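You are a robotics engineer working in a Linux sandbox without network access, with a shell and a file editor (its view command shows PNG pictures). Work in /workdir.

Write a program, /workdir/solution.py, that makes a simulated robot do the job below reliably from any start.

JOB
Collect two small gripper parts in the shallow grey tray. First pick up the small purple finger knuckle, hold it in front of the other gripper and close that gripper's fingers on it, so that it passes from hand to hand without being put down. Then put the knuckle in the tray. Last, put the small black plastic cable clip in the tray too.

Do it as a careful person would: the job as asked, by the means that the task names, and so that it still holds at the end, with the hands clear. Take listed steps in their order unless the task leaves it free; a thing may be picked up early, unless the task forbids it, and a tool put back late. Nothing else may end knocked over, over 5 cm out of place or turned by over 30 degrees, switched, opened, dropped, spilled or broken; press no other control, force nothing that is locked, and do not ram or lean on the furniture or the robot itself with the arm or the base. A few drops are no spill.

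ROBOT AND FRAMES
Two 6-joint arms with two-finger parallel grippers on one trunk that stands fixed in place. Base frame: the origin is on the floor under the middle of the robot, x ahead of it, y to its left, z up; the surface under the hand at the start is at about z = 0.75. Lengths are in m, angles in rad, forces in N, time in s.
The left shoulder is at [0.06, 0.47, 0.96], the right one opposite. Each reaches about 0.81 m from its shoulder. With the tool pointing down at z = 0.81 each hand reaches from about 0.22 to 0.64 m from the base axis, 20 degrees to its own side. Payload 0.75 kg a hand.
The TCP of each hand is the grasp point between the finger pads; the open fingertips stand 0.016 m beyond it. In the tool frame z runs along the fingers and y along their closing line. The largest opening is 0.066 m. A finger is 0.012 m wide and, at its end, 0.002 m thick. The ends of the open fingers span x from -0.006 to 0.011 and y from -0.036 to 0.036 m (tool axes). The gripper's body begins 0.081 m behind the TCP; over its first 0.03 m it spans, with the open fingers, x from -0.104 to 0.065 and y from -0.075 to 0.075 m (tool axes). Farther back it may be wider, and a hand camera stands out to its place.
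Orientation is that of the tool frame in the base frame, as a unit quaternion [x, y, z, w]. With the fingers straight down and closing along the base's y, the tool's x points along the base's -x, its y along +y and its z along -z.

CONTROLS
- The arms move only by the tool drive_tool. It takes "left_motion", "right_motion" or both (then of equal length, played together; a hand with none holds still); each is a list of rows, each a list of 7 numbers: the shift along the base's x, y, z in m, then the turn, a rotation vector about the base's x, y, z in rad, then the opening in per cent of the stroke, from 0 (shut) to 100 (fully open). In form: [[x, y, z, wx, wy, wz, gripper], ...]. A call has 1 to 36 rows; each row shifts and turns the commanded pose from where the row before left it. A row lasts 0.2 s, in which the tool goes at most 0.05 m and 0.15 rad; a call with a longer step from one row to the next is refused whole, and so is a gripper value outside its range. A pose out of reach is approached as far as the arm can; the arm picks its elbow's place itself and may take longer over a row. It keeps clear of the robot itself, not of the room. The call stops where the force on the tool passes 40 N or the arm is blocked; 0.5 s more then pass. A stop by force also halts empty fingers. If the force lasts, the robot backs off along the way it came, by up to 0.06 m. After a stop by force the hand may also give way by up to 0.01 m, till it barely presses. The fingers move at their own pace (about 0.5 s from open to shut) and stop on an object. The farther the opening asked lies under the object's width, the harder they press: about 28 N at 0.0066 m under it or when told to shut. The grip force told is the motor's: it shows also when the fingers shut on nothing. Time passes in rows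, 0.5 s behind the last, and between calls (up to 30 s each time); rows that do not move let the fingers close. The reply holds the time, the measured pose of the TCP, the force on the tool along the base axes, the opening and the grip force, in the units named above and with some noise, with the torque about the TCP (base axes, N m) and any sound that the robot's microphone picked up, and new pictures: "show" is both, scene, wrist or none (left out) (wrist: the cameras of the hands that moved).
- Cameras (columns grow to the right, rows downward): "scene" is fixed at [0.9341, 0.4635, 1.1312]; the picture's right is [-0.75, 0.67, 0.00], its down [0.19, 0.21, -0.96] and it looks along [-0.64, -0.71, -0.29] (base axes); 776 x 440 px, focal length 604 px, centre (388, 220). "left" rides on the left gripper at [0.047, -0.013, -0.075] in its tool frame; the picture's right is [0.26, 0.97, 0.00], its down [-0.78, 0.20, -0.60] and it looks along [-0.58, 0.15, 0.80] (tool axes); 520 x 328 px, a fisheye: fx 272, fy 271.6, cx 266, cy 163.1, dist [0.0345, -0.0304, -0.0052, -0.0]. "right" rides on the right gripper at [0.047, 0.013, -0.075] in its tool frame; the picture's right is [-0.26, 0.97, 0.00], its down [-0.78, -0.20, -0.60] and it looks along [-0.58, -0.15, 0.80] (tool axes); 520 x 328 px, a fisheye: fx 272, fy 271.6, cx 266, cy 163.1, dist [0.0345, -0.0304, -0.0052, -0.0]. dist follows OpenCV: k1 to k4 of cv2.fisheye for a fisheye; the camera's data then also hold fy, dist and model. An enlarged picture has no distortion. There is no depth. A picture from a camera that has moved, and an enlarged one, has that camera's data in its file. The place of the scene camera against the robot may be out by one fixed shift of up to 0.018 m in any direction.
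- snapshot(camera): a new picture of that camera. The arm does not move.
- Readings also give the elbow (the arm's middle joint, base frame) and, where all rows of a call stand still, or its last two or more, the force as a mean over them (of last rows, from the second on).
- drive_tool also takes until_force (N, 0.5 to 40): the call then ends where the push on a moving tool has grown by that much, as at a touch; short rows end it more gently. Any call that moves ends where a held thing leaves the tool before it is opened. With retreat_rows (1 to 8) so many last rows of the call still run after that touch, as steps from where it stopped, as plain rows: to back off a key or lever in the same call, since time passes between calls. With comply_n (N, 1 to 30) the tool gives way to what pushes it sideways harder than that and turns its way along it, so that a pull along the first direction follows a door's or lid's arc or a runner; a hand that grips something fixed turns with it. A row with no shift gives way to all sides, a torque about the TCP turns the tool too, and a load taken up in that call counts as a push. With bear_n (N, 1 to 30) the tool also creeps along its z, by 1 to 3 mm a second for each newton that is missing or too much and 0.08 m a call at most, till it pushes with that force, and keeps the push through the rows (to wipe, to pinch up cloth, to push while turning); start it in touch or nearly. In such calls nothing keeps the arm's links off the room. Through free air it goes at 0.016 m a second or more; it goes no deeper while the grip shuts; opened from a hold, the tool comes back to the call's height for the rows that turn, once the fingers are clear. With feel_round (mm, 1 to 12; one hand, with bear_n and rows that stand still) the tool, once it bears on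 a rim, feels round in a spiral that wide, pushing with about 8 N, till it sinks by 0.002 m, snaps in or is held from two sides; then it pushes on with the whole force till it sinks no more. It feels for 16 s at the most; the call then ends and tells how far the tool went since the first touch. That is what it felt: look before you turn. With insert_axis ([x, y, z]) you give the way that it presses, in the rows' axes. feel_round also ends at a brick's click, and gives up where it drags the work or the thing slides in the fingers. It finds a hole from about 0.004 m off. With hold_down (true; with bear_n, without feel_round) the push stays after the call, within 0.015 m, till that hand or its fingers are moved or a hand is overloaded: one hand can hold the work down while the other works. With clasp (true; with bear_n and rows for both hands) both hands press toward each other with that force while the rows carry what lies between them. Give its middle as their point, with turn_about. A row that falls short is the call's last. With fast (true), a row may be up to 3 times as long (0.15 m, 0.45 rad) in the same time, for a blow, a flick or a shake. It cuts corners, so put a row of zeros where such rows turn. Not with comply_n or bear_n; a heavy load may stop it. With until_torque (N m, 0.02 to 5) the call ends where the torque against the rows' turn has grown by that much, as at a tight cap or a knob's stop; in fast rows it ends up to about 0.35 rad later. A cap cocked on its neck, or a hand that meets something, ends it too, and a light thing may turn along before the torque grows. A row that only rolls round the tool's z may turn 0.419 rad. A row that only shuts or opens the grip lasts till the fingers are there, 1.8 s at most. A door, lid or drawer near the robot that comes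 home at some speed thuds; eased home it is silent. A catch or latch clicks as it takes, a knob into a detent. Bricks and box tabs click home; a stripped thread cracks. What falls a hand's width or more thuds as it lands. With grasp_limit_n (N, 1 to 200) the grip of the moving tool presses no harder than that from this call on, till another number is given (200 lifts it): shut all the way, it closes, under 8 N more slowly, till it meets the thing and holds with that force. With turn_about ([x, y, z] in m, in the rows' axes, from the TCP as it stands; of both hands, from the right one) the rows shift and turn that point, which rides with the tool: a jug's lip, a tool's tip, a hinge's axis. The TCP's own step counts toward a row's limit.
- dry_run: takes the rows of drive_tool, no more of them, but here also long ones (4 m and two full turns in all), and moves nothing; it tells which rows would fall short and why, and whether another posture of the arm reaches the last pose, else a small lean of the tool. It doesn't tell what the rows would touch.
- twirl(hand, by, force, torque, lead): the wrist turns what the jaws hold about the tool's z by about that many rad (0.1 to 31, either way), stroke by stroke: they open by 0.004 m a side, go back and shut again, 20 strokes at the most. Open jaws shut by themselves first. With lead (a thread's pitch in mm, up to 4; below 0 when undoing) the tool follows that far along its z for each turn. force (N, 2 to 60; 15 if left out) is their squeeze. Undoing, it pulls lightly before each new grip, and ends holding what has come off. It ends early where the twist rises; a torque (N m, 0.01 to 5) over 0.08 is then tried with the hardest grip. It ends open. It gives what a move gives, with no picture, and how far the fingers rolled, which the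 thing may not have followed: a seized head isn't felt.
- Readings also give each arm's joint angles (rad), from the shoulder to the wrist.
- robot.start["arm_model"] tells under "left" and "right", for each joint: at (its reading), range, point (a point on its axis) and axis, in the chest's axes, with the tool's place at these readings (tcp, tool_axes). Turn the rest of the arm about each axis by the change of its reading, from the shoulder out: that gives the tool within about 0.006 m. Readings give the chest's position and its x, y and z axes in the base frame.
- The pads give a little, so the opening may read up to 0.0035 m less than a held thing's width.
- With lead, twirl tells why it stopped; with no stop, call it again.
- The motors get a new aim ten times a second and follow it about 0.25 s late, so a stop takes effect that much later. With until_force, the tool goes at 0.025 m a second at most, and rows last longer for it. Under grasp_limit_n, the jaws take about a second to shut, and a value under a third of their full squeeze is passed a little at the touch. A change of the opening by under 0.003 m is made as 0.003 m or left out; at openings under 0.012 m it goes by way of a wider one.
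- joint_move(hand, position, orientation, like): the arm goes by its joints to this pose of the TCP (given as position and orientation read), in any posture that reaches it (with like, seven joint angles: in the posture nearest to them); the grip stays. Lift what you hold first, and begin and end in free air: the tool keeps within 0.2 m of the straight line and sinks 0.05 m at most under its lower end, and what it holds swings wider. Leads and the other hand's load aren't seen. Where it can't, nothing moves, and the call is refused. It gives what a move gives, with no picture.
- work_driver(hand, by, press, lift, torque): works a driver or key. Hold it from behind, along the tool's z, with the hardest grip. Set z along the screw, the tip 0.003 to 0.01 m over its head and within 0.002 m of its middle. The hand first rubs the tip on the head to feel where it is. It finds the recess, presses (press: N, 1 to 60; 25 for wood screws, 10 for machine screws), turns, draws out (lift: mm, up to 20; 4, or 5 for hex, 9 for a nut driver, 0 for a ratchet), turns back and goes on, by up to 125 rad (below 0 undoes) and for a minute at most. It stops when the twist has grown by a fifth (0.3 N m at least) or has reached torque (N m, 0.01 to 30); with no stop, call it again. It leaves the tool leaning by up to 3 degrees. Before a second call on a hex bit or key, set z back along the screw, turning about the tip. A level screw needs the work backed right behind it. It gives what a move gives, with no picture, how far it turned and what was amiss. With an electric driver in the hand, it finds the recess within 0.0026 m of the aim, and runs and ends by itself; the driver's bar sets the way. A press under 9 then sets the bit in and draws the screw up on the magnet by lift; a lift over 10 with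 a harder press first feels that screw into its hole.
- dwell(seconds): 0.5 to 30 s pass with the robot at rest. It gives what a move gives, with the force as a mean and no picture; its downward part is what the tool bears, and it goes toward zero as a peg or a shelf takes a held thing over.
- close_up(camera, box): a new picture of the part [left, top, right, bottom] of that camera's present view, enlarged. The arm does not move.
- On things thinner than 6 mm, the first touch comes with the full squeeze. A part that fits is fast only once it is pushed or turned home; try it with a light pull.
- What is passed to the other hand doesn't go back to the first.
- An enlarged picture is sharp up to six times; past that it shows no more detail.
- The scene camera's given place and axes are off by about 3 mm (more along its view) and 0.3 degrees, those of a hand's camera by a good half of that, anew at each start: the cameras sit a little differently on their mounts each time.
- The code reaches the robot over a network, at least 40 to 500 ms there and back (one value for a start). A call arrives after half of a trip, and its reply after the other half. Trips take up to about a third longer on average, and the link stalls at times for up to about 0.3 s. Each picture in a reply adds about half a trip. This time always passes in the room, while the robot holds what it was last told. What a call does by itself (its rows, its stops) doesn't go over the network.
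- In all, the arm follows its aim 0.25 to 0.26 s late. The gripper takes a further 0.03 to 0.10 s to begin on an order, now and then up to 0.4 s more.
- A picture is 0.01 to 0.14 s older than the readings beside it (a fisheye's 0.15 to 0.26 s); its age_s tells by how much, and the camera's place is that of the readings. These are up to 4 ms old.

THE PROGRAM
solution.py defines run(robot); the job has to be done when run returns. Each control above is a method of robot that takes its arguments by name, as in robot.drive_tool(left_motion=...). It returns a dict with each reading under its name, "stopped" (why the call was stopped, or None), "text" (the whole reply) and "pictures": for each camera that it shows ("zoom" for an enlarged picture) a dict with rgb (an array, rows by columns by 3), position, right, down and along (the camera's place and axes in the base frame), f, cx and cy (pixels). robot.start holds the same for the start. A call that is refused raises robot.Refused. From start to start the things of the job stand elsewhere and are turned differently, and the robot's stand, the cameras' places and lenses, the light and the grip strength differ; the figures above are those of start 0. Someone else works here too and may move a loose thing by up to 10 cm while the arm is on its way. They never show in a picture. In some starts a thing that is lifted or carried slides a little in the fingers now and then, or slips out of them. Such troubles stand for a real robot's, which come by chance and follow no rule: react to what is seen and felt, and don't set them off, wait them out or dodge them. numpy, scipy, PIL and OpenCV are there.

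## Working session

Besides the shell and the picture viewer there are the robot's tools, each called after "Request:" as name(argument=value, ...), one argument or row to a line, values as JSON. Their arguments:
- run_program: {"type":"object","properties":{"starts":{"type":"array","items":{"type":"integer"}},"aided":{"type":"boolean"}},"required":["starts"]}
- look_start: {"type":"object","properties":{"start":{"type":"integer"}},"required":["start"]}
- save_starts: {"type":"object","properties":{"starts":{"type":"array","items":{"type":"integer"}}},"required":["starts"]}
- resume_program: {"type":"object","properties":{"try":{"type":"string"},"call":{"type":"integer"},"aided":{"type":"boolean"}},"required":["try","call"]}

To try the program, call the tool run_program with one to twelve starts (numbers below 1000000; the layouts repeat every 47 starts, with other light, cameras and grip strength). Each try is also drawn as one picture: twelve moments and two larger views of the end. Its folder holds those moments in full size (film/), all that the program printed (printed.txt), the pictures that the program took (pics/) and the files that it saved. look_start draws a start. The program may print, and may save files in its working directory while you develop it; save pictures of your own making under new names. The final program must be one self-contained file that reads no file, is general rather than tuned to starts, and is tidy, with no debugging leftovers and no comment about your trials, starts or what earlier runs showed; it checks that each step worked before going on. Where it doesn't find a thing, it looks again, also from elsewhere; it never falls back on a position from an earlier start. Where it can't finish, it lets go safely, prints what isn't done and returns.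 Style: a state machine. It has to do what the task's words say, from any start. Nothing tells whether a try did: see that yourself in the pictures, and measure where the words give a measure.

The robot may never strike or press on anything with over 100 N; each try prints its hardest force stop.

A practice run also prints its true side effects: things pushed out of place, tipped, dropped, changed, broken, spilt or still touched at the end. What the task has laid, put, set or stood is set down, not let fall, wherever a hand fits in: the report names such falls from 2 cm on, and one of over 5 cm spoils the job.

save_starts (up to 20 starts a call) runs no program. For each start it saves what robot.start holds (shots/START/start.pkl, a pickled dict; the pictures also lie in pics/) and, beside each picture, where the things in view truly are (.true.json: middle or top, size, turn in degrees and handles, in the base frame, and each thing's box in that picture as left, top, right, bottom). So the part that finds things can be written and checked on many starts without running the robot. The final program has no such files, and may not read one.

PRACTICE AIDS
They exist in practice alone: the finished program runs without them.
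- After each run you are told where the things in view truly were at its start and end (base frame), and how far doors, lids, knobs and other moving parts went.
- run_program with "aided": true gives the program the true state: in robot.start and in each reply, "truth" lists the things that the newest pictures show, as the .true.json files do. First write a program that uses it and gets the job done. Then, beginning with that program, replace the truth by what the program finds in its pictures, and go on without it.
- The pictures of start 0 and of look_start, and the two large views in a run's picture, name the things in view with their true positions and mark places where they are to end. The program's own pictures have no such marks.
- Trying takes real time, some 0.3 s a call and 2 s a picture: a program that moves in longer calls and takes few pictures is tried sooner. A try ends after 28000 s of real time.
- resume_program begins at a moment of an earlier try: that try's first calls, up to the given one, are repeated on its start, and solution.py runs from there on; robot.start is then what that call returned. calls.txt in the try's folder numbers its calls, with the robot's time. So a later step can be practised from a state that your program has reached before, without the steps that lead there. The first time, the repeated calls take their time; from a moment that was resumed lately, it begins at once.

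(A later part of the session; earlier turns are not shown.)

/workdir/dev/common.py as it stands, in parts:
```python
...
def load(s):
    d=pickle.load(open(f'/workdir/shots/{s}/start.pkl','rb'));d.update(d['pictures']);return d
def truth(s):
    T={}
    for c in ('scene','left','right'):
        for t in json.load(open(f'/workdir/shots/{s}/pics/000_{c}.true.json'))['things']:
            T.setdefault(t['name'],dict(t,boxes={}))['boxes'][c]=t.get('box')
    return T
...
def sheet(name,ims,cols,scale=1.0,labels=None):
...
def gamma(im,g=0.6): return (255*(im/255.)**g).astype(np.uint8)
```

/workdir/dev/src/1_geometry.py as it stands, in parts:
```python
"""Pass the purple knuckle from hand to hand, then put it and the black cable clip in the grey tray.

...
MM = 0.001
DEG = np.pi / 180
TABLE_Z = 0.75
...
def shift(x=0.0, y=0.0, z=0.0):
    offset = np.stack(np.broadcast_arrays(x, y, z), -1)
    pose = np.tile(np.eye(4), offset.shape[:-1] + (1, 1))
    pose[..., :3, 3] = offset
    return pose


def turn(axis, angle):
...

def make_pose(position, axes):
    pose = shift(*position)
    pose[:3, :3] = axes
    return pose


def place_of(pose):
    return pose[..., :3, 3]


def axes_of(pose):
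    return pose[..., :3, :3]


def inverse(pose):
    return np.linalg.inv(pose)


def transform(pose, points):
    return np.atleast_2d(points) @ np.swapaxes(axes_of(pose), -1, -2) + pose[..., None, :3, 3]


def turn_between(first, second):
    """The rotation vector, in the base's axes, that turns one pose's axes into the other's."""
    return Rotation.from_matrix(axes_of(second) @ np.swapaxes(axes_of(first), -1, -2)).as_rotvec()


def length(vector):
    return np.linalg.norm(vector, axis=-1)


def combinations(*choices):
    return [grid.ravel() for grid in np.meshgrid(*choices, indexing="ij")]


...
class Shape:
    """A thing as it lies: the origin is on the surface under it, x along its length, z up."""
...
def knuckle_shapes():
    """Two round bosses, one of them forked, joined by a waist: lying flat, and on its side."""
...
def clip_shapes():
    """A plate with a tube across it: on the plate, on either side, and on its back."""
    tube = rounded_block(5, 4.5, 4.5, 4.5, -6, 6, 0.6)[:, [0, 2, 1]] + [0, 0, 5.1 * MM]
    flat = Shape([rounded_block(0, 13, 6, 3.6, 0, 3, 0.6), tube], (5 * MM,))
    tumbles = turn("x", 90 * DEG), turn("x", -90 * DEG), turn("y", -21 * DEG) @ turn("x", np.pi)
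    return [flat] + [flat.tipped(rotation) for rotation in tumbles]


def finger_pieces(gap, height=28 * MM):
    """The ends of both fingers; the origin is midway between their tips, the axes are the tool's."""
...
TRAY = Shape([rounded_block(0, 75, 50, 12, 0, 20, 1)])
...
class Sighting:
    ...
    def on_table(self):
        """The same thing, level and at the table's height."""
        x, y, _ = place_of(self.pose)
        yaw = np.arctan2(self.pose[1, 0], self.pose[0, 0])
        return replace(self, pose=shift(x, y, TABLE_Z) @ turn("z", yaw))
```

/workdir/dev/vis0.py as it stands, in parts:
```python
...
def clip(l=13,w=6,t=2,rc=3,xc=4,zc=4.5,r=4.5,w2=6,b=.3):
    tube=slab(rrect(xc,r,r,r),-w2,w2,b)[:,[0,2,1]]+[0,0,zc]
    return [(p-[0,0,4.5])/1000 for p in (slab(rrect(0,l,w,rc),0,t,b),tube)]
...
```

View /workdir/view/z.png

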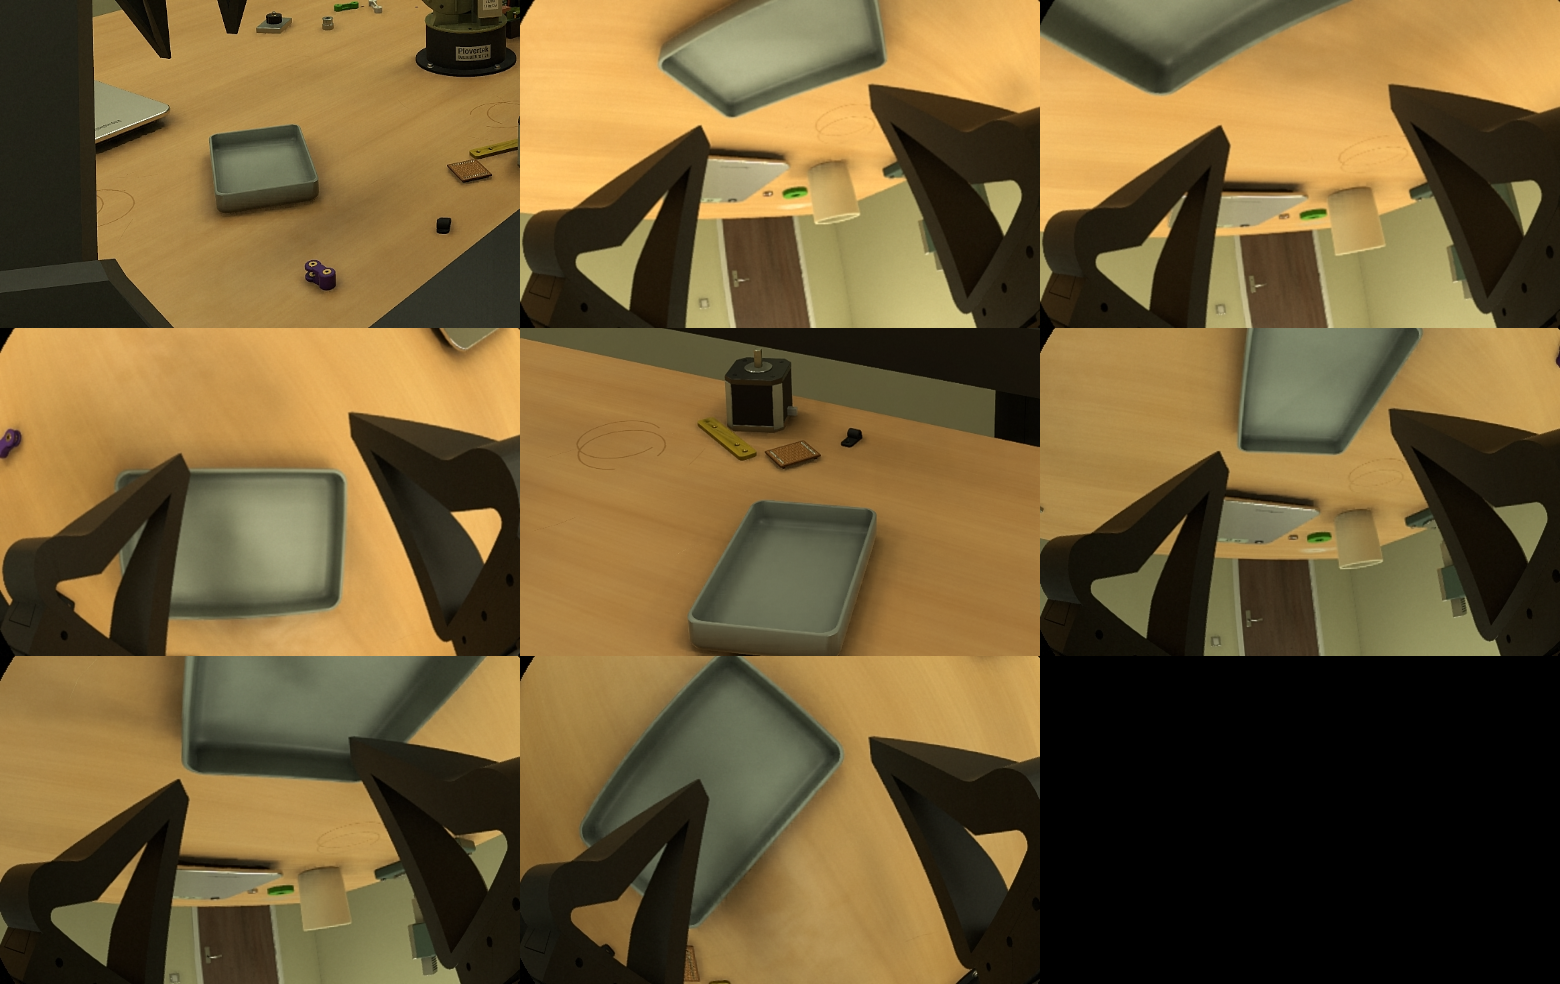

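```bash
cd /workdir/dev/src
cat > 2_vision.py <<'E'


# --------------------------------------------------------------------------------------- pictures

WOOD = np.array([195, 150, 80], np.float32)  # Pictures are balanced to give the bench this colour.


class Lens:
    """A pinhole or fisheye camera at one place."""

    def __init__(self, picture, pose=None):
        left, _, right = np.linalg.svd(np.c_[picture["right"], picture["down"], picture["along"]])
        self.pose = make_pose(picture["position"], left @ right) if pose is None else pose
        self.origin = place_of(self.pose)
        self.focal = np.array([picture["f"], picture.get("fy", picture["f"])])
        self.centre = np.array([picture["cx"], picture["cy"]])
        self.distortion = picture["dist"] if picture.get("model") == "fisheye" else None
        self.size = np.array(picture["rgb"].shape[1::-1])

    def stretch(self, angle):
        return 1 + sum(k * angle ** (2 * n + 2) for n, k in enumerate(self.distortion))

    def pixels(self, points):
        local = transform(inverse(self.pose), points)
        across = np.maximum(length(local[:, :2]), 1e-9)
        angle = np.minimum(np.arctan2(across, local[:, 2]), 80 * DEG)
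        radius = np.tan(angle) if self.distortion is None else angle * self.stretch(angle)
        return self.centre + self.focal * local[:, :2] * (radius / across)[:, None]

    def rays(self, pixels):
        flat = (np.atleast_2d(pixels) - self.centre) / self.focal
        radius = np.maximum(length(flat), 1e-9)
        angle = np.arctan(radius)
        if self.distortion is not None:
            for _ in range(8):
                angle = radius / self.stretch(angle)
        return np.c_[flat * (np.sin(angle) / radius)[:, None], np.cos(angle)] @ axes_of(self.pose).T

    def at_height(self, pixel, z):
        ray = self.rays(pixel)[0]
        return self.origin + ray * (z - self.origin[2]) / min(ray[2], -1e-3)

    def shows(self, pixels, margin=0):
        return np.all((pixels >= margin) & (pixels < self.size - margin), axis=-1)

    def pixel_size(self, point):
        return length(point - self.origin) / self.focal[0]

    def silhouette(self, pieces, pose):
        mask = np.zeros(self.size[::-1], np.uint8)
        for piece in pieces:
            corners = transform(pose, piece)
            corners = np.vstack([corners, (corners + np.roll(corners, len(corners) // 2, 0)) / 2])
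            cv2.fillConvexPoly(mask, cv2.convexHull(self.pixels(corners).astype(np.int32)), 1)
        return mask > 0


class View(Lens):
    """A picture with balanced colours; `hidden` marks where the hand's own fingers are."""

    def __init__(self, picture, gain):
        super().__init__(picture)
        blur = 0.6 if self.focal[0] < 750 else 1.1
        self.rgb = cv2.GaussianBlur(picture["rgb"].astype(np.float32), (0, 0), blur) * gain
        self.red, self.green, self.blue = cv2.split(self.rgb)
        self.hidden = np.zeros(self.red.shape, bool)

    def sample(self, image, pixels):
        """The image's values at the pixels, and zero outside it."""
        column, row = np.clip(pixels, 0, self.size - 1).astype(int).T
        return image[row, column] * self.shows(pixels)

    def purple(self):
        return (self.red + self.blue) / 2 - self.green > 0.06 * (self.green + 20)

    def black(self):
        """Dark and without colour, unlike a shadow on wood."""
        warmth = 3 * self.red - 2 * self.blue
        return warmth < 0.26 * np.percentile(warmth, 80)

    def grey(self):
        chroma = (self.red - self.blue) / (self.red + self.blue + 1)
        return (chroma > -0.1) & (chroma < 0.27) & (self.green > 35) & (self.red < 1.16 * self.green)

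    def wood(self):
        return (self.red > 1.8 * self.blue) & (self.red > 1.16 * self.green) & (self.red > 60)


def colour_gain(picture):
    """The gains that give the bench its standard colour in this camera's pictures."""
    view = View(picture, 1)
    bench = np.c_[(*combinations(np.linspace(0.3, 0.7, 40), np.linspace(-0.4, 0.4, 60), [TABLE_Z]),)]
    pixels = view.pixels(bench)
    column, row = pixels[view.shows(pixels)].astype(int).T
    colours = view.rgb[row, column] if len(row) > 100 else view.rgb.reshape(-1, 3)
    warmth = colours[:, 0] - colours[:, 2]
    return WOOD / np.median(colours[warmth >= 0.6 * np.percentile(warmth, 90)], axis=0)


def grow(mask, radius):
    size = 2 * int(np.ceil(radius)) + 1
    return cv2.dilate(mask.astype(np.uint8), cv2.getStructuringElement(cv2.MORPH_ELLIPSE, (size, size))) > 0


def blobs(mask, smallest):
    """The connected parts of a mask, with their holes filled, and their outlines."""
    for contour in cv2.findContours(mask.astype(np.uint8), cv2.RETR_EXTERNAL, cv2.CHAIN_APPROX_NONE)[0]:
        if cv2.contourArea(contour) >= smallest:
            yield contour[:, 0]


def filled(contour, view):
    return cv2.fillPoly(np.zeros(view.red.shape, np.uint8), [contour], 1) > 0


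def edge_rays(view, contour, background=None, count=240):
    """Rays through the colour edges along a contour, where it borders on the given background."""
    points = gaussian_filter1d(contour.astype(float), 1.5, axis=0, mode="wrap")
    along = np.roll(points, -2, 0) - np.roll(points, 2, 0)
    outward = np.c_[-along[:, 1], along[:, 0]] / np.maximum(length(along), 1e-6)[:, None]
    keep = view.shows(points, 3) & ~view.sample(view.hidden, points + 3 * outward)
    if background is not None:
        keep &= view.sample(background, points + 4 * outward)
    chosen = np.flatnonzero(keep)[:: 1 + keep.sum() // count]
    points, outward = points[chosen], outward[chosen]

    steps = np.linspace(-1, 1, 17) * (2.5 if view.focal[0] < 750 else 5)
    column, row = np.moveaxis(points[:, None] + steps[:, None] * outward[:, None], -1, 0)
    profiles = np.array([map_coordinates(channel, [row, column], order=1, mode="nearest")
                         for channel in (view.red, view.green, view.blue)])
    change = np.sum(np.diff(profiles) ** 2, axis=0)
    change = np.maximum(change - 0.4 * change.max(axis=1, keepdims=True), 1e-9)
    offset = change @ (steps[1:] + steps[:-1]) / 2 / change.sum(axis=1)
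    return view.rays(points + offset[:, None] * outward + 0.5)


# ------------------------------------------------------------------------------- matching outlines

LYING = np.array([0.05, 0.05, 0.02, 0.06, 0.06, 1.0])  # How far a guess may be off: shift and turn.
HELD = np.array([0.02, 0.02, 0.02, 0.15, 0.15, 0.15])
FINGERS = np.array([3 * MM, 3 * MM, 3 * MM, 1e-4, 1e-4, 1e-4])


def outline_gaps(shape, pose, origin, rays):
    """By how much each ray misses the shape's outline (m), and how that changes with the pose."""
    forward = transform(pose, shape.middle)[0] - origin
    distance = length(forward)
    forward /= distance
    sideways = np.cross(forward, np.eye(3)[np.argmin(abs(forward))])
    sideways /= length(sideways)
    frame = np.array([sideways, np.cross(forward, sideways), forward])

    def flatten(local):
        return distance * local[:, :2] / np.maximum(local[:, 2:], 0.05 * length(local)[:, None])

    seen = flatten(rays @ frame.T)
    gaps, normals, touches = np.full(len(rays), np.inf), np.zeros((len(rays), 2)), np.ones((len(rays), 3))
    for piece in shape.pieces:
        local = (transform(pose, piece) - origin) @ frame.T
        flat = flatten(local)
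        first = cv2.convexHull((flat / MM).astype(np.float32), returnPoints=False)[:, 0]
        edges = np.roll(flat[first], -1, 0) - flat[first]
        sizes = np.maximum(length(edges), 1e-12)
        outward = np.c_[edges[:, 1], -edges[:, 0]] / sizes[:, None]
        beyond = seen @ outward.T - np.sum(outward * flat[first], axis=1)
        beyond[:, sizes < 1e-7] = -np.inf
        nearer = beyond.max(axis=1) < gaps
        edge = beyond.argmax(axis=1)[nearer]
        share = np.sum((seen[nearer] - flat[first[edge]]) * edges[edge], axis=1) / sizes[edge] ** 2
        share = np.clip(share, 0, 1)[:, None]
        gaps[nearer], normals[nearer] = beyond.max(axis=1)[nearer], outward[edge]
        touches[nearer] = (1 - share) * local[first[edge]] + share * local[np.roll(first, -1)[edge]]

    depth = np.maximum(touches[:, 2:], 0.01)
    push = distance * np.c_[normals, -np.sum(normals * touches[:, :2] / depth, axis=1)] / depth @ frame
    return gaps, -np.c_[push, np.cross(touches @ frame + origin - place_of(pose), push)]


def fit_outline(view, rays, guess, slack, rounds=24):
    """Shift and turn the guess till its outline follows the rays, heedless of stray ones."""
    shape, pose = guess.shape, guess.pose
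    noise = max(0.7 * view.pixel_size(guess.middle), 0.12 * MM)
    scales = np.geomspace(max(shape.size[0] / 8, noise), noise, rounds - rounds // 6)
    damping = 1 / np.repeat([shape.size[0] / 3, 0.3], 3) ** 2
    for scale in np.r_[scales, [noise] * (rounds // 6)]:
        gaps, slopes = outline_gaps(shape, pose, view.origin, rays)
        weighted = slopes.T * (1 + (gaps / scale) ** 2) ** -1.5 / (3 * scale) ** 2
        drift = np.r_[place_of(pose) - place_of(guess.pose), turn_between(guess.pose, pose)]
        step = -np.linalg.solve(weighted @ slopes + np.diag(slack ** -2 + damping),
                                weighted @ gaps + drift / slack ** 2)
        pose = make_pose(place_of(pose) + step[:3], Rotation.from_rotvec(step[3:]).as_matrix() @ axes_of(pose))
    gaps, _ = outline_gaps(shape, pose, view.origin, rays)
    return Sighting(shape, pose, float(np.mean(1 / (1 + (gaps / (2.5 * noise)) ** 2))))


def overlap(view, mask, sighting):
    """How much of the mask and the sighting's silhouette coincide, from 0 to 1."""
    model = view.silhouette(sighting.shape.pieces, sighting.pose) & ~view.hidden
    return np.sum(model & mask) / max(np.sum(model | mask), 1)


def on_bench(point):
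    return 0.19 < point[0] < 0.78 and abs(point[1]) < 0.55


# ---------------------------------------------------------------------------------- finding things


@dataclass
class Part:
    name: str
    shapes: list  # The ways that it can lie.
    colour: object  # The method of View that marks its pixels.

    def contours(self, view, point):
        """Outlines of this part's colour, and of about the size that it would have at the point."""
        size = self.shapes[0].size / view.pixel_size(point)
        mask = self.colour(view) & ~view.hidden
        return [contour for contour in blobs(mask, 0.3 * size[1] * size[2])
                if np.ptp(contour, axis=0).max() < 2 * size[0] and view.shows(contour, 1).all()]

    def candidates(self, view):
        """Places on the bench where this part may be, the likeliest first."""
        found = []
        for contour in blobs(self.colour(view) & ~view.hidden, 6):
            point = view.at_height(contour.mean(axis=0), TABLE_Z + 6 * MM)
            if not on_bench(point):
                continue
            size = self.shapes[0].size / view.pixel_size(point)
            oddness = abs(np.log((cv2.contourArea(contour) + len(contour) / 2) / (size[0] * size[1])))
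            if oddness < 1.4:
                blob = filled(contour, view)
                around = grow(blob, 2 + size[1] / 3) & ~grow(blob, 2)
                bare = np.mean((view.wood() | view.grey())[around])
                if bare > 0.4:
                    found.append((oddness + 3 * (1 - bare), point))
        return [point for _, point in sorted(found, key=lambda entry: entry[0])]

    def recognise(self, view, point):
        """The part lying near the point in an enlarged picture, in whichever way, or None."""
        best = None
        for contour in self.contours(view, point)[:4]:
            rays = edge_rays(view, contour)
            if len(rays) < 30:
                continue
            middle = view.at_height(contour.mean(axis=0), point[2])
            for shape in self.shapes:
                guesses = shift(*(middle - shape.middle)) @ turn("z", np.arange(0, 360, 45) * DEG)
                rough = [fit_outline(view, rays[::3], Sighting(shape, pose), LYING, 10) for pose in guesses]
                for start in sorted(rough, key=lambda fit: -fit.match)[:2]:
                    level = start.on_table().pose @ shift(z=start.pose[2, 3] - TABLE_Z)
                    fit = fit_outline(view, rays, Sighting(shape, level), LYING)
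                    fit.match *= overlap(view, filled(contour, view), fit)
                    if abs(fit.pose[2, 3] - TABLE_Z) < 0.04 and (best is None or fit.match > best.match + 0.02):
                        best = fit
                if best and best.match > 0.8:
                    return best
        return best if best and best.match > 0.55 else None

    def follow(self, view, expected, slack):
        """The part lying about as expected in an enlarged picture, or None."""
        contours = self.contours(view, expected.middle)
        if not contours:
            return None
        pixel = view.pixels(expected.middle)[0]
        contour = min(contours, key=lambda contour: length(contour.mean(axis=0) - pixel) / len(contour))
        rays = edge_rays(view, contour)
        if len(rays) < 30:
            return None
        centred = view.origin + view.rays(contour.mean(axis=0))[0] * length(expected.middle - view.origin)
        fits = [fit_outline(view, rays, replace(expected, pose=shift(*offset) @ expected.pose), slack)
                for offset in (np.zeros(3), centred - expected.middle)]
        best = max(fits, key=lambda fit: fit.match)
        return best if best.match > 0.45 and overlap(view, filled(contour, view), best) > 0.5 else None


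KNUCKLE = Part("knuckle", knuckle_shapes(), View.purple)
CLIP = Part("cable clip", clip_shapes(), View.black)


def tray_guess(view):
    """The place and turn on the bench where a grey rectangle on wood matches best."""
    cell = 6 * MM
    xs, ys = np.arange(0.15, 0.9, cell), np.arange(-0.6, 0.6, cell)
    pixels = view.pixels(np.c_[(*combinations(xs, ys, [TABLE_Z + 12 * MM]),)])
    evidence = view.sample(view.grey().astype(np.float32) - view.wood(), pixels).reshape(len(xs), -1)
    offsets = np.stack(np.meshgrid(*[np.arange(-20, 21) * cell] * 2, indexing="ij"), -1)
    yaws, scores = np.arange(0, 180, 10) * DEG, []
    for yaw in yaws:
        outside = np.max(abs(offsets @ turn("z", yaw)[:2, :2]) - TRAY.size[:2] / 2, axis=-1)
        inner, rim = outside < 0, (outside > 8 * MM) & (outside < 28 * MM)
        scores.append(cv2.filter2D(evidence, -1, inner / inner.sum() - rim / rim.sum(), borderType=cv2.BORDER_CONSTANT))
    scores = np.array(scores) * (xs < 0.75)[:, None]
    yaw, row, column = np.unravel_index(scores.argmax(), scores.shape)
    return Sighting(TRAY, shift(xs[row], ys[column], TABLE_Z) @ turn("z", yaws[yaw]))


def recognise_tray(view, expected=None):
    """The tray in a whole picture, or None."""
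    grey, wood, fits = view.grey(), view.wood(), []
    for guess in filter(None, (expected, tray_guess(view))):
        region = view.silhouette(TRAY.pieces, guess.pose)
        contours = [contour for contour in blobs(grey, 150) if np.mean(region[filled(contour, view)]) > 0.15]
        rays = np.vstack([np.empty((0, 3))] + [edge_rays(view, contour, wood) for contour in contours])
        if len(rays) < 60:
            continue
        fit = fit_outline(view, rays, guess, LYING * [1, 1, 0.5, 1, 1, 1])
        inside = view.silhouette(TRAY.pieces, fit.pose)
        fit.match *= np.sum(inside & grey) / max(np.sum(inside & (grey | wood)), 1)
        if on_bench(fit.middle) and abs(fit.pose[2, 3] - TABLE_Z) < 0.03 and fit.match > 0.5:
            fits.append(fit)
    return max(fits, key=lambda fit: fit.match, default=None)


def find_fingers(view, expected, gap):
    """The true pose of the fingertips in an enlarged picture from their hand, or None."""
    shape = Shape(finger_pieces(gap))
    shape.middle = np.zeros(3)
    dark = view.red < 0.45 * np.percentile(view.red, 85)
    bright = view.red > 0.55 * np.percentile(view.red, 85)
    rays = np.vstack([np.empty((0, 3))] + [edge_rays(view, contour, bright, 5000) for contour in blobs(dark, 500)])
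    tips = transform(expected, [(0, gap / 2, 0), (0, -gap / 2, 0)]) - view.origin
    near = [rays[rays @ tip / length(tip) > np.cos(0.13)][::3] for tip in tips]
    if min(map(len, near)) < 35:
        return None
    fit = fit_outline(view, np.vstack(near), Sighting(shape, expected), FINGERS)
    return fit if fit.match > 0.7 else None
E
cd ..; cat > t3.py <<'E'
import time,sys
from common import load,truth,sheet,gamma
exec(open('src/1_geometry.py').read()+open('src/2_vision.py').read())
np.set_printoptions(precision=0,suppress=True,linewidth=200)
for s in range(60):
    d=load(s);T=truth(s); out=f'{s:2d}'
    for c in('scene','left','right'):
        v=View(d[c],colour_gain(d[c])); out+=' | '+c[0]
        for P,n in((KNUCKLE,'small purple finger knuckle'),(CLIP,'black cable clip')):
            C=P.candidates(v); e=[length(p-T[n]['centre']) for p in C] if n in T else []
            k=int(np.argmin(e)) if e and min(e)<.07 else '-'
            out+=f" {k}/{len(C)}{'v' if n in T and c in T[n]['boxes'] else ' '}"
        t0=time.time(); t=recognise_tray(v)
        if t: out+=' T%.2f e%3d y%3d'%(t.match,length(t.middle-T['parts tray']['centre'])*1000,(np.degrees(np.arctan2(t.pose[1,0],t.pose[0,0]))-T['parts tray']['yaw']+90)%180-90)
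        else: out+=' T -%s           '%('v' if c in T['parts tray']['boxes'] else ' ')
    print(out)
print(time.time()-t0)
E
python t3.py
```

```text
 0 | s 0/1v 1/2v T0.78 e 16 y  2 | l 0/1v 2/3v T -v            | r 0/1v 0/2v T0.94 e 15 y  3
 1 | s 0/1v 2/4v T0.91 e 25 y  0 | l 0/1v 0/3v T0.54 e483 y -1 | r 0/1v 2/4v T0.93 e 31 y -1
 2 | s 0/1v 2/3v T0.69 e 19 y  0 | l -/0v -/1v T -v            | r -/0v 0/3v T0.95 e 25 y -1
 3 | s 0/1v -/2v T0.85 e 19 y  0 | l 0/1v -/3v T0.53 e499 y 74 | r 0/1v -/2v T -v           
 4 | s 0/1v 2/4v T0.76 e 21 y  1 | l 0/1v 0/4v T0.85 e609 y 45 | r 0/1v 0/2v T0.90 e 40 y  0
 5 | s 0/1v 2/4v T0.74 e 15 y -1 | l 0/1v 2/3v T -v            | r -/0v 1/5v T0.95 e 21 y  0
 6 | s 0/1v -/0v T0.86 e 51 y -1 | l -/0v -/1v T0.69 e445 y 34 | r -/0v -/1v T0.69 e  9 y  0
 7 | s 0/1v 1/3v T0.88 e 30 y  0 | l -/1v -/2v T -v            | r -/0v -/0v T0.96 e 19 y -4
 8 | s 0/2v 4/8v T0.73 e 25 y  1 | l 0/1v -/3v T -v            | r 0/1v -/2v T0.82 e 22 y  0
 9 | s 0/1v 4/5v T0.65 e 10 y -1 | l -/0v -/1v T -v            | r 0/1v -/2v T0.63 e 14 y  2
10 | s 0/2v -/3v T0.65 e 22 y  4 | l -/0v -/1v T -v            | r -/0v -/2v T0.95 e 19 y  4
11 | s 0/1v 1/3v T -v            | l 0/1v -/0v T -v            | r 0/1v -/2v T0.83 e 45 y -4
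12 | s 0/1v 4/5v T0.67 e 10 y -1 | l 0/1v 0/3v T0.66 e632 y-19 | r 0/1v -/3v T0.94 e 33 y  2
13 | s 0/1v 3/4v T0.75 e 11 y -2 | l 0/1v 1/5v T0.56 e420 y-78 | r 0/1v -/2v T0.97 e 34 y  2
14 | s 0/1v 1/2v T0.81 e 15 y  0 | l 0/1v 2/5v T0.54 e433 y 49 | r 0/1v -/0v T0.62 e 15 y -2
15 | s 0/1v -/2v T0.66 e 14 y  1 | l -/0v -/1v T0.54 e482 y 61 | r -/0v 1/4v T0.94 e 31 y  0
16 | s 0/1v -/3v T0.78 e 24 y  0 | l 0/1v 1/3v T -v            | r 0/1v 0/2v T0.79 e 17 y 89
17 | s 0/1v 2/4v T0.75 e 20 y  0 | l 0/1v 1/3v T0.86 e493 y 66 | r 0/1v -/1v T0.93 e 30 y  2
18 | s 0/1v -/2v T0.70 e 21 y  0 | l 0/1v -/1v T -v            | r 0/1v -/3v T0.95 e 27 y -1
19 | s 0/1v 1/3v T0.70 e 11 y -1 | l 0/1v 1/3v T0.55 e182 y-84 | r -/0v 0/2v T0.98 e 39 y  3
20 | s 0/2v -/5v T0.64 e 14 y  1 | l 0/1v -/2v T -v            | r 0/1v 1/4v T0.93 e 21 y  4
21 | s 0/1v 0/3v T0.81 e 21 y  3 | l 0/1v 4/5v T0.51 e151 y -9 | r -/0v -/0v T0.54 e 10 y -2
22 | s 0/1v 2/3v T0.87 e 18 y  1 | l -/0v -/3v T0.88 e 27 y  0 | r 0/1v 1/2v T0.75 e 24 y  0
23 | s 0/1v 4/10v T0.78 e 17 y  0 | l 0/1v 0/2v T0.82 e473 y 85 | r 0/1v 2/3v T0.97 e 29 y  1
24 | s 0/1v 1/2v T0.77 e 17 y -1 | l 0/1v 2/3v T0.55 e384 y-53 | r -/0v 0/1v T0.85 e 19 y  5
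25 | s 0/1v 3/4v T0.76 e 23 y -1 | l -/0v 0/2v T0.85 e510 y-82 | r -/0v -/1v T0.61 e 44 y-89
26 | s 0/1v 5/7v T0.71 e 25 y  1 | l 0/1v 1/2v T0.90 e488 y-48 | r 0/1v 3/4v T0.93 e 41 y -5
27 | s 0/1v -/3v T0.73 e 18 y  1 | l 0/1v 0/3v T -v            | r -/0v 3/4v T0.66 e 24 y  1
28 | s 0/1v -/6v T0.81 e 38 y -2 | l 0/1v 2/3v T0.52 e603 y-58 | r -/0v -/0v T0.94 e 20 y  1
29 | s 0/1v 2/3v T0.82 e 15 y  0 | l 0/1v -/5v T -v            | r 0/1v 1/4v T0.93 e 51 y  1
30 | s 0/1v 0/2v T0.74 e 16 y -1 | l -/0v 0/3v T0.56 e510 y-34 | r -/0v 1/3v T0.85 e 22 y  0
31 | s 0/1v 1/3v T0.70 e 16 y  0 | l 0/1v -/2v T0.84 e465 y-17 | r -/0v -/1v T0.66 e 29 y 87
32 | s 0/1v 2/4v T0.82 e 30 y  0 | l -/0v -/2v T0.74 e591 y-87 | r -/0v -/0v T0.94 e 27 y  1
33 | s 0/1v 2/3v T0.68 e 16 y  1 | l -/0v 1/2v T -v            | r -/0v 0/1v T -v           
34 | s 0/1v 0/4v T0.61 e 18 y -3 | l -/0v -/3v T0.91 e 18 y  1 | r 0/1v -/3v T -v           
35 | s 0/1v 2/3v T0.73 e  9 y  1 | l 0/1v 0/3v T0.54 e398 y 20 | r -/0v 0/1v T0.78 e 24 y  4
36 | s 0/1v 1/3v T0.91 e 18 y  0 | l 0/1v -/2v T -v            | r -/0v -/3v T0.93 e 29 y -3
37 | s 0/1v -/2v T0.81 e 30 y  2 | l -/0v -/1v T -v            | r 0/1v -/2v T0.89 e 21 y  1
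38 | s 0/1v 2/4v T0.74 e  8 y -4 | l 0/1v 1/2v T -v            | r 0/1v -/1v T0.97 e 28 y  0
39 | s 0/1v 1/4v T0.65 e 12 y  0 | l -/0v 0/2v T0.74 e475 y-58 | r -/0v 0/2v T0.76 e  7 y  0
40 | s 0/1v 2/3v T -v            | l -/0v 0/2v T -v            | r -/0v 0/4v T0.96 e 22 y  0
41 | s 0/1v 0/4v T0.82 e 20 y  0 | l 0/1v -/4v T -v            | r 0/1v 1/2v T0.96 e 28 y -3
42 | s 0/1v 2/4v T0.74 e 17 y  0 | l 0/1v 1/6v T0.96 e 14 y  0 | r 0/1v 0/3v T -v           
43 | s 0/2v 2/5v T0.82 e 32 y  0 | l 0/1v 2/4v T0.89 e604 y-22 | r -/0v -/3v T0.91 e 44 y  1
44 | s 0/1v 2/4v T0.66 e 15 y  2 | l 0/1v -/2v T0.83 e660 y-51 | r 0/1v -/2v T0.94 e 30 y -2
45 | s 0/1v 1/2v T0.69 e 17 y  1 | l 0/1v 0/4v T -v            | r -/0v -/0v T0.94 e 21 y -7
46 | s 0/1v 3/4v T0.78 e 19 y  3 | l 0/1v -/3v T0.52 e462 y 27 | r 0/1v -/2v T0.82 e 37 y -1
47 | s 0/1v 1/3v T0.92 e 27 y  0 | l 0/1v 1/3v T0.82 e471 y  0 | r 0/1v 0/1v T0.76 e 15 y  1
48 | s 0/1v 3/4v T0.67 e 24 y  0 | l 0/1v -/2v T0.78 e484 y -1 | r 0/1v 2/4v T0.93 e 29 y -1
49 | s 0/1v 1/3v T0.90 e 25 y  0 | l -/0v 0/3v T0.79 e518 y -1 | r -/0v 0/4v T0.94 e 29 y  0
50 | s 0/1v -/2v T0.93 e 25 y  0 | l 0/1v -/3v T -v            | r -/0v 1/3v T0.95 e 27 y  1
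51 | s 0/1v 2/4v T0.79 e 14 y -4 | l 0/1v 0/3v T0.88 e607 y 45 | r 0/1v 0/3v T0.92 e 30 y  0
52 | s 0/1v 3/4v T0.86 e 28 y  0 | l 0/1v 2/3v T -v            | r -/0v 1/2v T0.95 e 15 y  0
53 | s 0/1v 1/4v T0.94 e243 y-52 | l 0/1v 0/3v T -v            | r 0/1v 2/3v T0.66 e 15 y  0
54 | s 0/1v 3/4v T0.63 e 22 y  0 | l 0/1v 0/2v T -v            | r -/0v -/2v T0.94 e 21 y -4
55 | s 0/2v 3/6v T0.85 e 25 y  0 | l 0/1v -/2v T -v            | r 0/1v -/3v T0.88 e 16 y  0
56 | s 0/1v 3/4v T0.85 e 17 y  0 | l -/0v -/1v T -v            | r -/0v -/1v T -v           
57 | s 0/1v 2/5v T0.76 e 24 y -2 | l -/0v -/2v T0.83 e493 y  0 | r -/0v -/2v T0.63 e 26 y  6
58 | s 0/1v 6/9v T0.82 e 14 y -2 | l 0/1v 0/3v T -v            | r -/1v 1/4v T0.93 e 72 y -6
59 | s 0/1v -/6v T0.76 e  7 y -2 | l 0/1v 0/2v T0.87 e634 y-18 | r 0/1v 1/3v T0.93 e 32 y  0
0.05049562454223633
```

```bash
cd /workdir/dev; cat > t4.py <<'E'
import time,sys
from common import load,truth,sheet,gamma
exec(open('src/1_geometry.py').read()+open('src/2_vision.py').read())
ims=[];lab=[]
for s in (6,8,10,15,16,18,20,27,28,37,58,59):
    d=load(s);T=truth(s); c='scene'
    v=View(d[c],colour_gain(d[c])); im=gamma(np.clip(v.rgb,0,255),.7); m=v.black(); im[m]=(im[m]*.4+[0,0,150]).astype(np.uint8)
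    for i,p in enumerate(CLIP.candidates(v)):
        u=v.pixels(p)[0].astype(int); cv2.circle(im,tuple(u),12,(255,0,0),1); cv2.putText(im,str(i),tuple(u+10),0,.5,(255,255,255))
    b=T['black cable clip']['boxes'][c]; cv2.rectangle(im,(b[0]-6,b[1]-6),(b[2]+6,b[3]+6),(0,255,0),1)
    cx,cy=(b[0]+b[2])//2,(b[1]+b[3])//2; x0=int(np.clip(cx-200,0,376)); y0=int(np.clip(cy-130,0,180))
    ims.append(im[y0:y0+260,x0:x0+400]); lab.append(s)
sheet('z.png',ims,4,1,lab)
E
python t4.py
```

```text
(no output)
```

View /workdir/view/z.png

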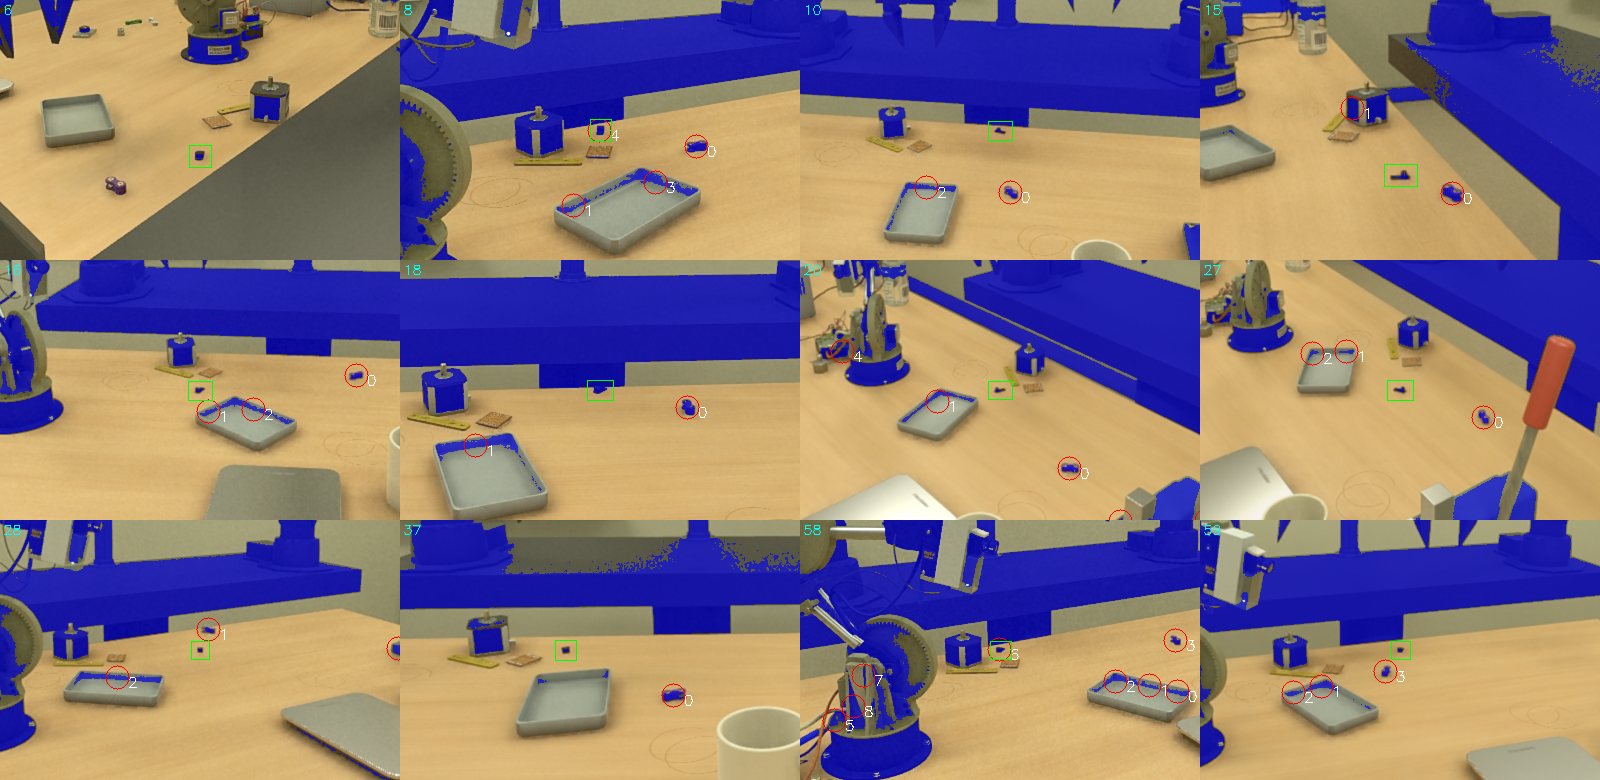

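```bash
cd /workdir/dev; python - <<'E'
p='src/2_vision.py'; s=open(p).read()
s=s.replace('''        """Dark and without colour, unlike a shadow on wood."""
        warmth = 3 * self.red - 2 * self.blue
        return warmth < 0.26 * np.percentile(warmth, 80)
''','''        """Dark and without colour, unlike a shadow on wood."""
        warmth = 3 * self.red - 2 * self.blue
        dark = (warmth < 0.26 * np.percentile(warmth, 80)) & (self.green < 0.36 * np.percentile(self.green, 80))
        tinted = cv2.blur(np.minimum(self.red, self.blue) - self.green, (3, 3)) > 4
        return dark & ~grow(tinted, 3)
''')
s=s.replace('''            oddness = abs(np.log((cv2.contourArea(contour) + len(contour) / 2) / (size[0] * size[1])))
            if oddness < 1.4:
                blob = filled(contour, view)
                around = grow(blob, 2 + size[1] / 3) & ~grow(blob, 2)
                bare = np.mean((view.wood() | view.grey())[around])
                if bare > 0.4:
                    found.append((oddness + 3 * (1 - bare), point))
''','''            oddness = abs(np.log((cv2.contourArea(contour) + len(contour) / 2) / (0.6 * size[0] * size[1])))
            if oddness < 1.5 and np.ptp(contour, axis=0).max() < 2 * size[0]:
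                blob = filled(contour, view)
                around = grow(blob, 2 + size[1] / 2) & ~grow(blob, 2)
                bare = np.mean(view.green[around] > 70)
                if bare > 0.5:
                    found.append((oddness + 4 * (1 - bare), point))
''').replace("blobs(self.colour(view) & ~view.hidden, 6)","blobs(self.colour(view) & ~view.hidden, 4)")
s=s.replace('''        inside = view.silhouette(TRAY.pieces, fit.pose)
        fit.match *= np.sum(inside & grey) / max(np.sum(inside & (grey | wood)), 1)
        if on_bench(fit.middle) and abs(fit.pose[2, 3] - TABLE_Z) < 0.03 and fit.match > 0.5:
            fits.append(fit)
''','''        inside = view.silhouette(TRAY.pieces, fit.pose)
        fit.match *= np.sum(inside & grey) / max(np.sum(inside & (grey | wood)), 1)
        unmoved = expected is not None and length(fit.middle - expected.middle) < 0.02
        if (fit.match > 0.5 and on_bench(fit.middle) and abs(fit.pose[2, 3] - TABLE_Z) < 0.035
                and rim_seen(view, fit.pose) > (0.25 if unmoved else 0.55)):
            fits.append(fit)
''')
s=s.replace('''def recognise_tray(''','''def rim_seen(view, pose):
    """The share of a tray's rim that shows in the picture as grey with wood beyond."""
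    angles = np.arange(0, 360, 5) * DEG
    around = np.c_[np.cos(angles), np.sin(angles)]
    rim = around / np.max(abs(around), axis=1, keepdims=True) * TRAY.size[:2] / 2

    def shown(mask, scale, z):
        return view.sample(mask, view.pixels(transform(pose, np.c_[scale * rim, np.full(len(rim), z)])))

    beyond = shown(view.wood(), 1.15, 0) | shown(view.wood(), 1.15, TRAY.size[2])
    return np.mean(shown(view.grey(), 0.9, TRAY.size[2]) & beyond)


def recognise_tray(''')
open(p,'w').write(s)
s=open('t3.py').read().replace("' T%.2f e%3d y%3d'%(t.match,","' T%.2f %.2f e%3d y%3d'%(t.match,rim_seen(v,t.pose),").replace("T -%s           ","T -%s                "); open('t3.py','w').write(s)
E
python t3.py
```

```text
 0 | s 0/1v 0/1v T0.78 0.97 e 16 y  2 | l 0/1v 0/2v T -v                 | r 0/1v 0/1v T0.94 0.57 e 15 y  3
 1 | s 0/1v 0/2v T0.91 0.81 e 25 y  0 | l 0/1v 0/2v T -v                 | r 0/1v 0/2v T0.93 0.90 e 31 y -1
 2 | s 0/1v 0/1v T0.69 1.00 e 19 y  0 | l -/0v -/3v T -v                 | r -/0v 0/2v T0.95 1.00 e 25 y -1
 3 | s 0/1v -/2v T0.85 1.00 e 19 y  0 | l 0/1v -/3v T -v                 | r 0/1v -/0v T -v                
 4 | s 0/1v 0/1v T0.76 1.00 e 21 y  1 | l 0/1v 0/2v T -v                 | r 0/1v 0/2v T0.90 0.62 e 40 y  0
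 5 | s 0/1v 0/1v T0.74 1.00 e 15 y -1 | l 0/1v 0/3v T -v                 | r -/0v 0/3v T0.95 1.00 e 21 y  0
 6 | s 0/1v 0/1v T0.86 0.76 e 51 y -1 | l -/0v -/1v T -v                 | r -/0v -/0v T -v                
 7 | s 0/1v 0/1v T0.88 1.00 e 30 y  0 | l -/1v -/2v T -v                 | r -/0v -/1v T0.96 0.76 e 19 y -4
 8 | s 0/1v 2/7v T0.73 0.96 e 25 y  1 | l 0/1v -/1v T -v                 | r 0/1v -/2v T -v                
 9 | s 0/1v 0/2v T0.65 0.99 e 10 y -1 | l -/0v -/1v T -v                 | r 0/1v -/1v T -v                
10 | s 0/1v 1/4v T0.65 0.99 e 22 y  4 | l 0/1v -/2v T -v                 | r -/0v -/1v T0.95 0.85 e 19 y  4
11 | s 0/1v 0/1v T -v                 | l 0/1v -/0v T -v                 | r 0/1v -/1v T -v                
12 | s 0/1v 0/1v T0.67 0.92 e 10 y -1 | l 0/1v 0/2v T -v                 | r 0/1v -/2v T0.94 0.60 e 33 y  2
13 | s 0/1v 0/1v T0.75 1.00 e 11 y -2 | l 0/1v 0/3v T -v                 | r 0/1v -/1v T0.97 0.58 e 34 y  2
14 | s 0/1v 0/1v T0.81 1.00 e 15 y  0 | l 0/1v 0/2v T0.54 0.64 e433 y 49 | r 0/1v -/2v T -v                
15 | s 0/1v 0/2v T0.66 0.94 e 14 y  1 | l -/0v 1/2v T0.54 0.61 e482 y 61 | r -/0v 0/2v T0.94 1.00 e 31 y  0
16 | s 0/1v 0/2v T0.78 1.00 e 24 y  0 | l 0/1v 0/2v T -v                 | r 0/1v 0/2v T -v                
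17 | s 0/1v 0/1v T0.75 0.99 e 20 y  0 | l 0/1v 0/2v T -v                 | r 0/2v -/1v T0.93 0.67 e 30 y  2
18 | s 0/1v -/0v T0.70 0.97 e 21 y  0 | l 0/1v -/0v T -v                 | r 0/1v -/1v T0.95 1.00 e 27 y -1
19 | s 0/1v 0/2v T0.70 0.75 e 11 y -1 | l 0/1v 0/3v T0.55 0.64 e182 y-84 | r -/0v 0/2v T0.98 0.57 e 39 y  3
20 | s 0/1v -/1v T0.64 1.00 e 14 y  1 | l 0/1v -/1v T -v                 | r 0/1v 0/2v T0.93 0.64 e 21 y  4
21 | s 0/1v 0/2v T0.81 0.97 e 21 y  3 | l 0/1v 1/3v T0.51 0.64 e151 y -9 | r -/0v -/0v T -v                
22 | s 0/1v 0/1v T0.87 0.86 e 18 y  1 | l -/0v -/1v T -v                 | r 0/1v 0/3v T -v                
23 | s 0/2v 0/9v T0.78 1.00 e 17 y  0 | l 0/1v 0/5v T -v                 | r 0/1v 0/2v T0.97 0.69 e 29 y  1
24 | s 0/1v 0/3v T0.77 1.00 e 17 y -1 | l 0/1v 0/3v T0.55 0.62 e384 y-53 | r -/0v 0/1v T -v                
25 | s 0/1v 0/1v T0.76 1.00 e 23 y -1 | l -/0v 0/3v T0.85 0.57 e510 y-82 | r -/0v -/0v T -v                
26 | s 0/1v 0/3v T0.71 0.99 e 25 y  1 | l 0/1v 0/2v T -v                 | r 0/1v 0/2v T0.93 0.90 e 41 y -5
27 | s 0/1v 0/2v T0.73 0.99 e 18 y  1 | l 0/1v 0/2v T -v                 | r 0/1v 0/1v T0.66 0.74 e 24 y  1
28 | s 0/1v -/3v T0.81 0.85 e 38 y -2 | l 0/1v 0/3v T0.52 0.57 e603 y-58 | r -/0v -/0v T0.94 0.89 e 20 y  1
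29 | s 0/1v 0/1v T0.82 0.81 e 15 y  0 | l 0/1v -/2v T -v                 | r 0/1v 0/2v T0.93 1.00 e 51 y  1
30 | s -/0v 0/1v T0.74 1.00 e 16 y -1 | l -/0v 0/4v T -v                 | r -/0v 0/2v T0.85 0.99 e 22 y  0
31 | s 0/1v 0/1v T0.70 0.82 e 16 y  0 | l 0/1v -/2v T -v                 | r -/0v -/0v T -v                
32 | s 0/1v 0/4v T0.82 0.97 e 30 y  0 | l -/0v -/1v T -v                 | r -/0v -/1v T0.94 0.89 e 27 y  1
33 | s 0/1v 0/3v T0.68 0.99 e 16 y  1 | l -/0v 0/2v T -v                 | r -/0v 0/1v T -v                
34 | s 0/1v 0/2v T0.61 0.76 e 18 y -3 | l -/0v -/2v T0.91 0.57 e 18 y  1 | r 0/1v -/1v T -v                
35 | s 0/1v 0/2v T0.73 0.99 e  9 y  1 | l 0/1v 0/4v T0.54 0.57 e398 y 20 | r -/0v 0/2v T0.78 0.56 e 24 y  4
36 | s 0/1v 0/3v T0.91 1.00 e 18 y  0 | l 0/1v -/0v T -v                 | r -/0v -/3v T0.93 1.00 e 29 y -3
37 | s 0/1v -/0v T0.81 1.00 e 30 y  2 | l -/0v -/1v T -v                 | r 0/1v -/1v T0.89 0.60 e 21 y  1
38 | s 0/1v 0/1v T0.74 0.97 e  8 y -4 | l 0/1v 0/2v T -v                 | r 0/1v -/1v T0.97 0.92 e 28 y  0
39 | s 0/1v 0/1v T0.65 0.86 e 12 y  0 | l -/0v 0/4v T -v                 | r -/0v 0/2v T -v                
40 | s 0/1v 0/3v T -v                 | l 0/1v 0/4v T -v                 | r -/0v 0/2v T0.96 0.89 e 22 y  0
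41 | s 0/1v 0/5v T0.82 1.00 e 20 y  0 | l 0/1v -/1v T -v                 | r 0/1v 0/2v T0.96 0.68 e 28 y -3
42 | s 0/1v 0/1v T0.74 0.99 e 17 y  0 | l 0/1v 0/3v T0.96 0.85 e 14 y  0 | r 0/1v 0/2v T -v                
43 | s 0/1v 0/2v T0.82 1.00 e 32 y  0 | l 0/1v 0/3v T -v                 | r -/0v -/1v T0.91 0.99 e 44 y  1
44 | s 0/1v 0/1v T0.66 0.93 e 15 y  2 | l 0/1v -/1v T -v                 | r 0/1v -/0v T0.94 1.00 e 30 y -2
45 | s 0/1v 0/1v T0.69 0.99 e 17 y  1 | l 0/1v 0/3v T -v                 | r -/0v -/0v T0.94 0.68 e 21 y -7
46 | s 0/1v 1/4v T0.78 0.99 e 19 y  3 | l 0/1v -/3v T -v                 | r 0/1v -/1v T0.82 0.57 e 37 y -1
47 | s 0/1v 0/2v T0.92 1.00 e 27 y  0 | l 0/1v 0/4v T -v                 | r 0/1v 0/1v T -v                
48 | s 0/1v 0/2v T0.67 0.81 e 24 y  0 | l 0/1v 0/3v T -v                 | r 0/1v 0/2v T0.93 0.94 e 29 y -1
49 | s 0/1v 0/2v T0.90 1.00 e 25 y  0 | l -/0v 0/3v T -v                 | r -/0v 0/2v T0.94 1.00 e 29 y  0
50 | s 0/1v -/2v T0.93 1.00 e 25 y  0 | l 0/1v -/1v T -v                 | r -/0v 0/2v T0.95 0.99 e 27 y  1
51 | s 0/1v 0/1v T0.79 0.97 e 14 y -4 | l 0/1v 0/3v T -v                 | r 0/1v 0/2v T0.92 0.68 e 30 y  0
52 | s 0/1v 0/1v T0.86 1.00 e 28 y  0 | l 0/1v 0/4v T -v                 | r -/0v 0/2v T0.95 0.71 e 15 y  0
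53 | s 0/1v 0/3v T -v                 | l 0/1v 0/2v T -v                 | r 0/1v 1/2v T -v                
54 | s 0/1v 0/2v T0.63 0.96 e 22 y  0 | l 0/1v 0/2v T -v                 | r -/0v -/0v T0.94 0.88 e 21 y -4
55 | s 0/2v 0/5v T0.85 1.00 e 25 y  0 | l 0/1v -/1v T -v                 | r 0/1v -/1v T -v                
56 | s 0/1v 0/1v T0.85 1.00 e 17 y  0 | l -/0v -/1v T -v                 | r -/0v -/1v T -v                
57 | s 0/1v 0/6v T0.76 1.00 e 24 y -2 | l -/0v -/1v T -v                 | r -/0v -/1v T0.63 0.71 e 26 y  6
58 | s 0/2v 3/8v T0.82 0.96 e 14 y -2 | l 0/1v 0/2v T -v                 | r -/1v 0/2v T0.93 0.99 e 72 y -6
59 | s 0/1v -/2v T0.76 0.99 e  7 y -2 | l 0/1v 0/2v T -v                 | r 0/1v 0/3v T0.93 0.69 e 32 y  0
0.04971814155578613
```

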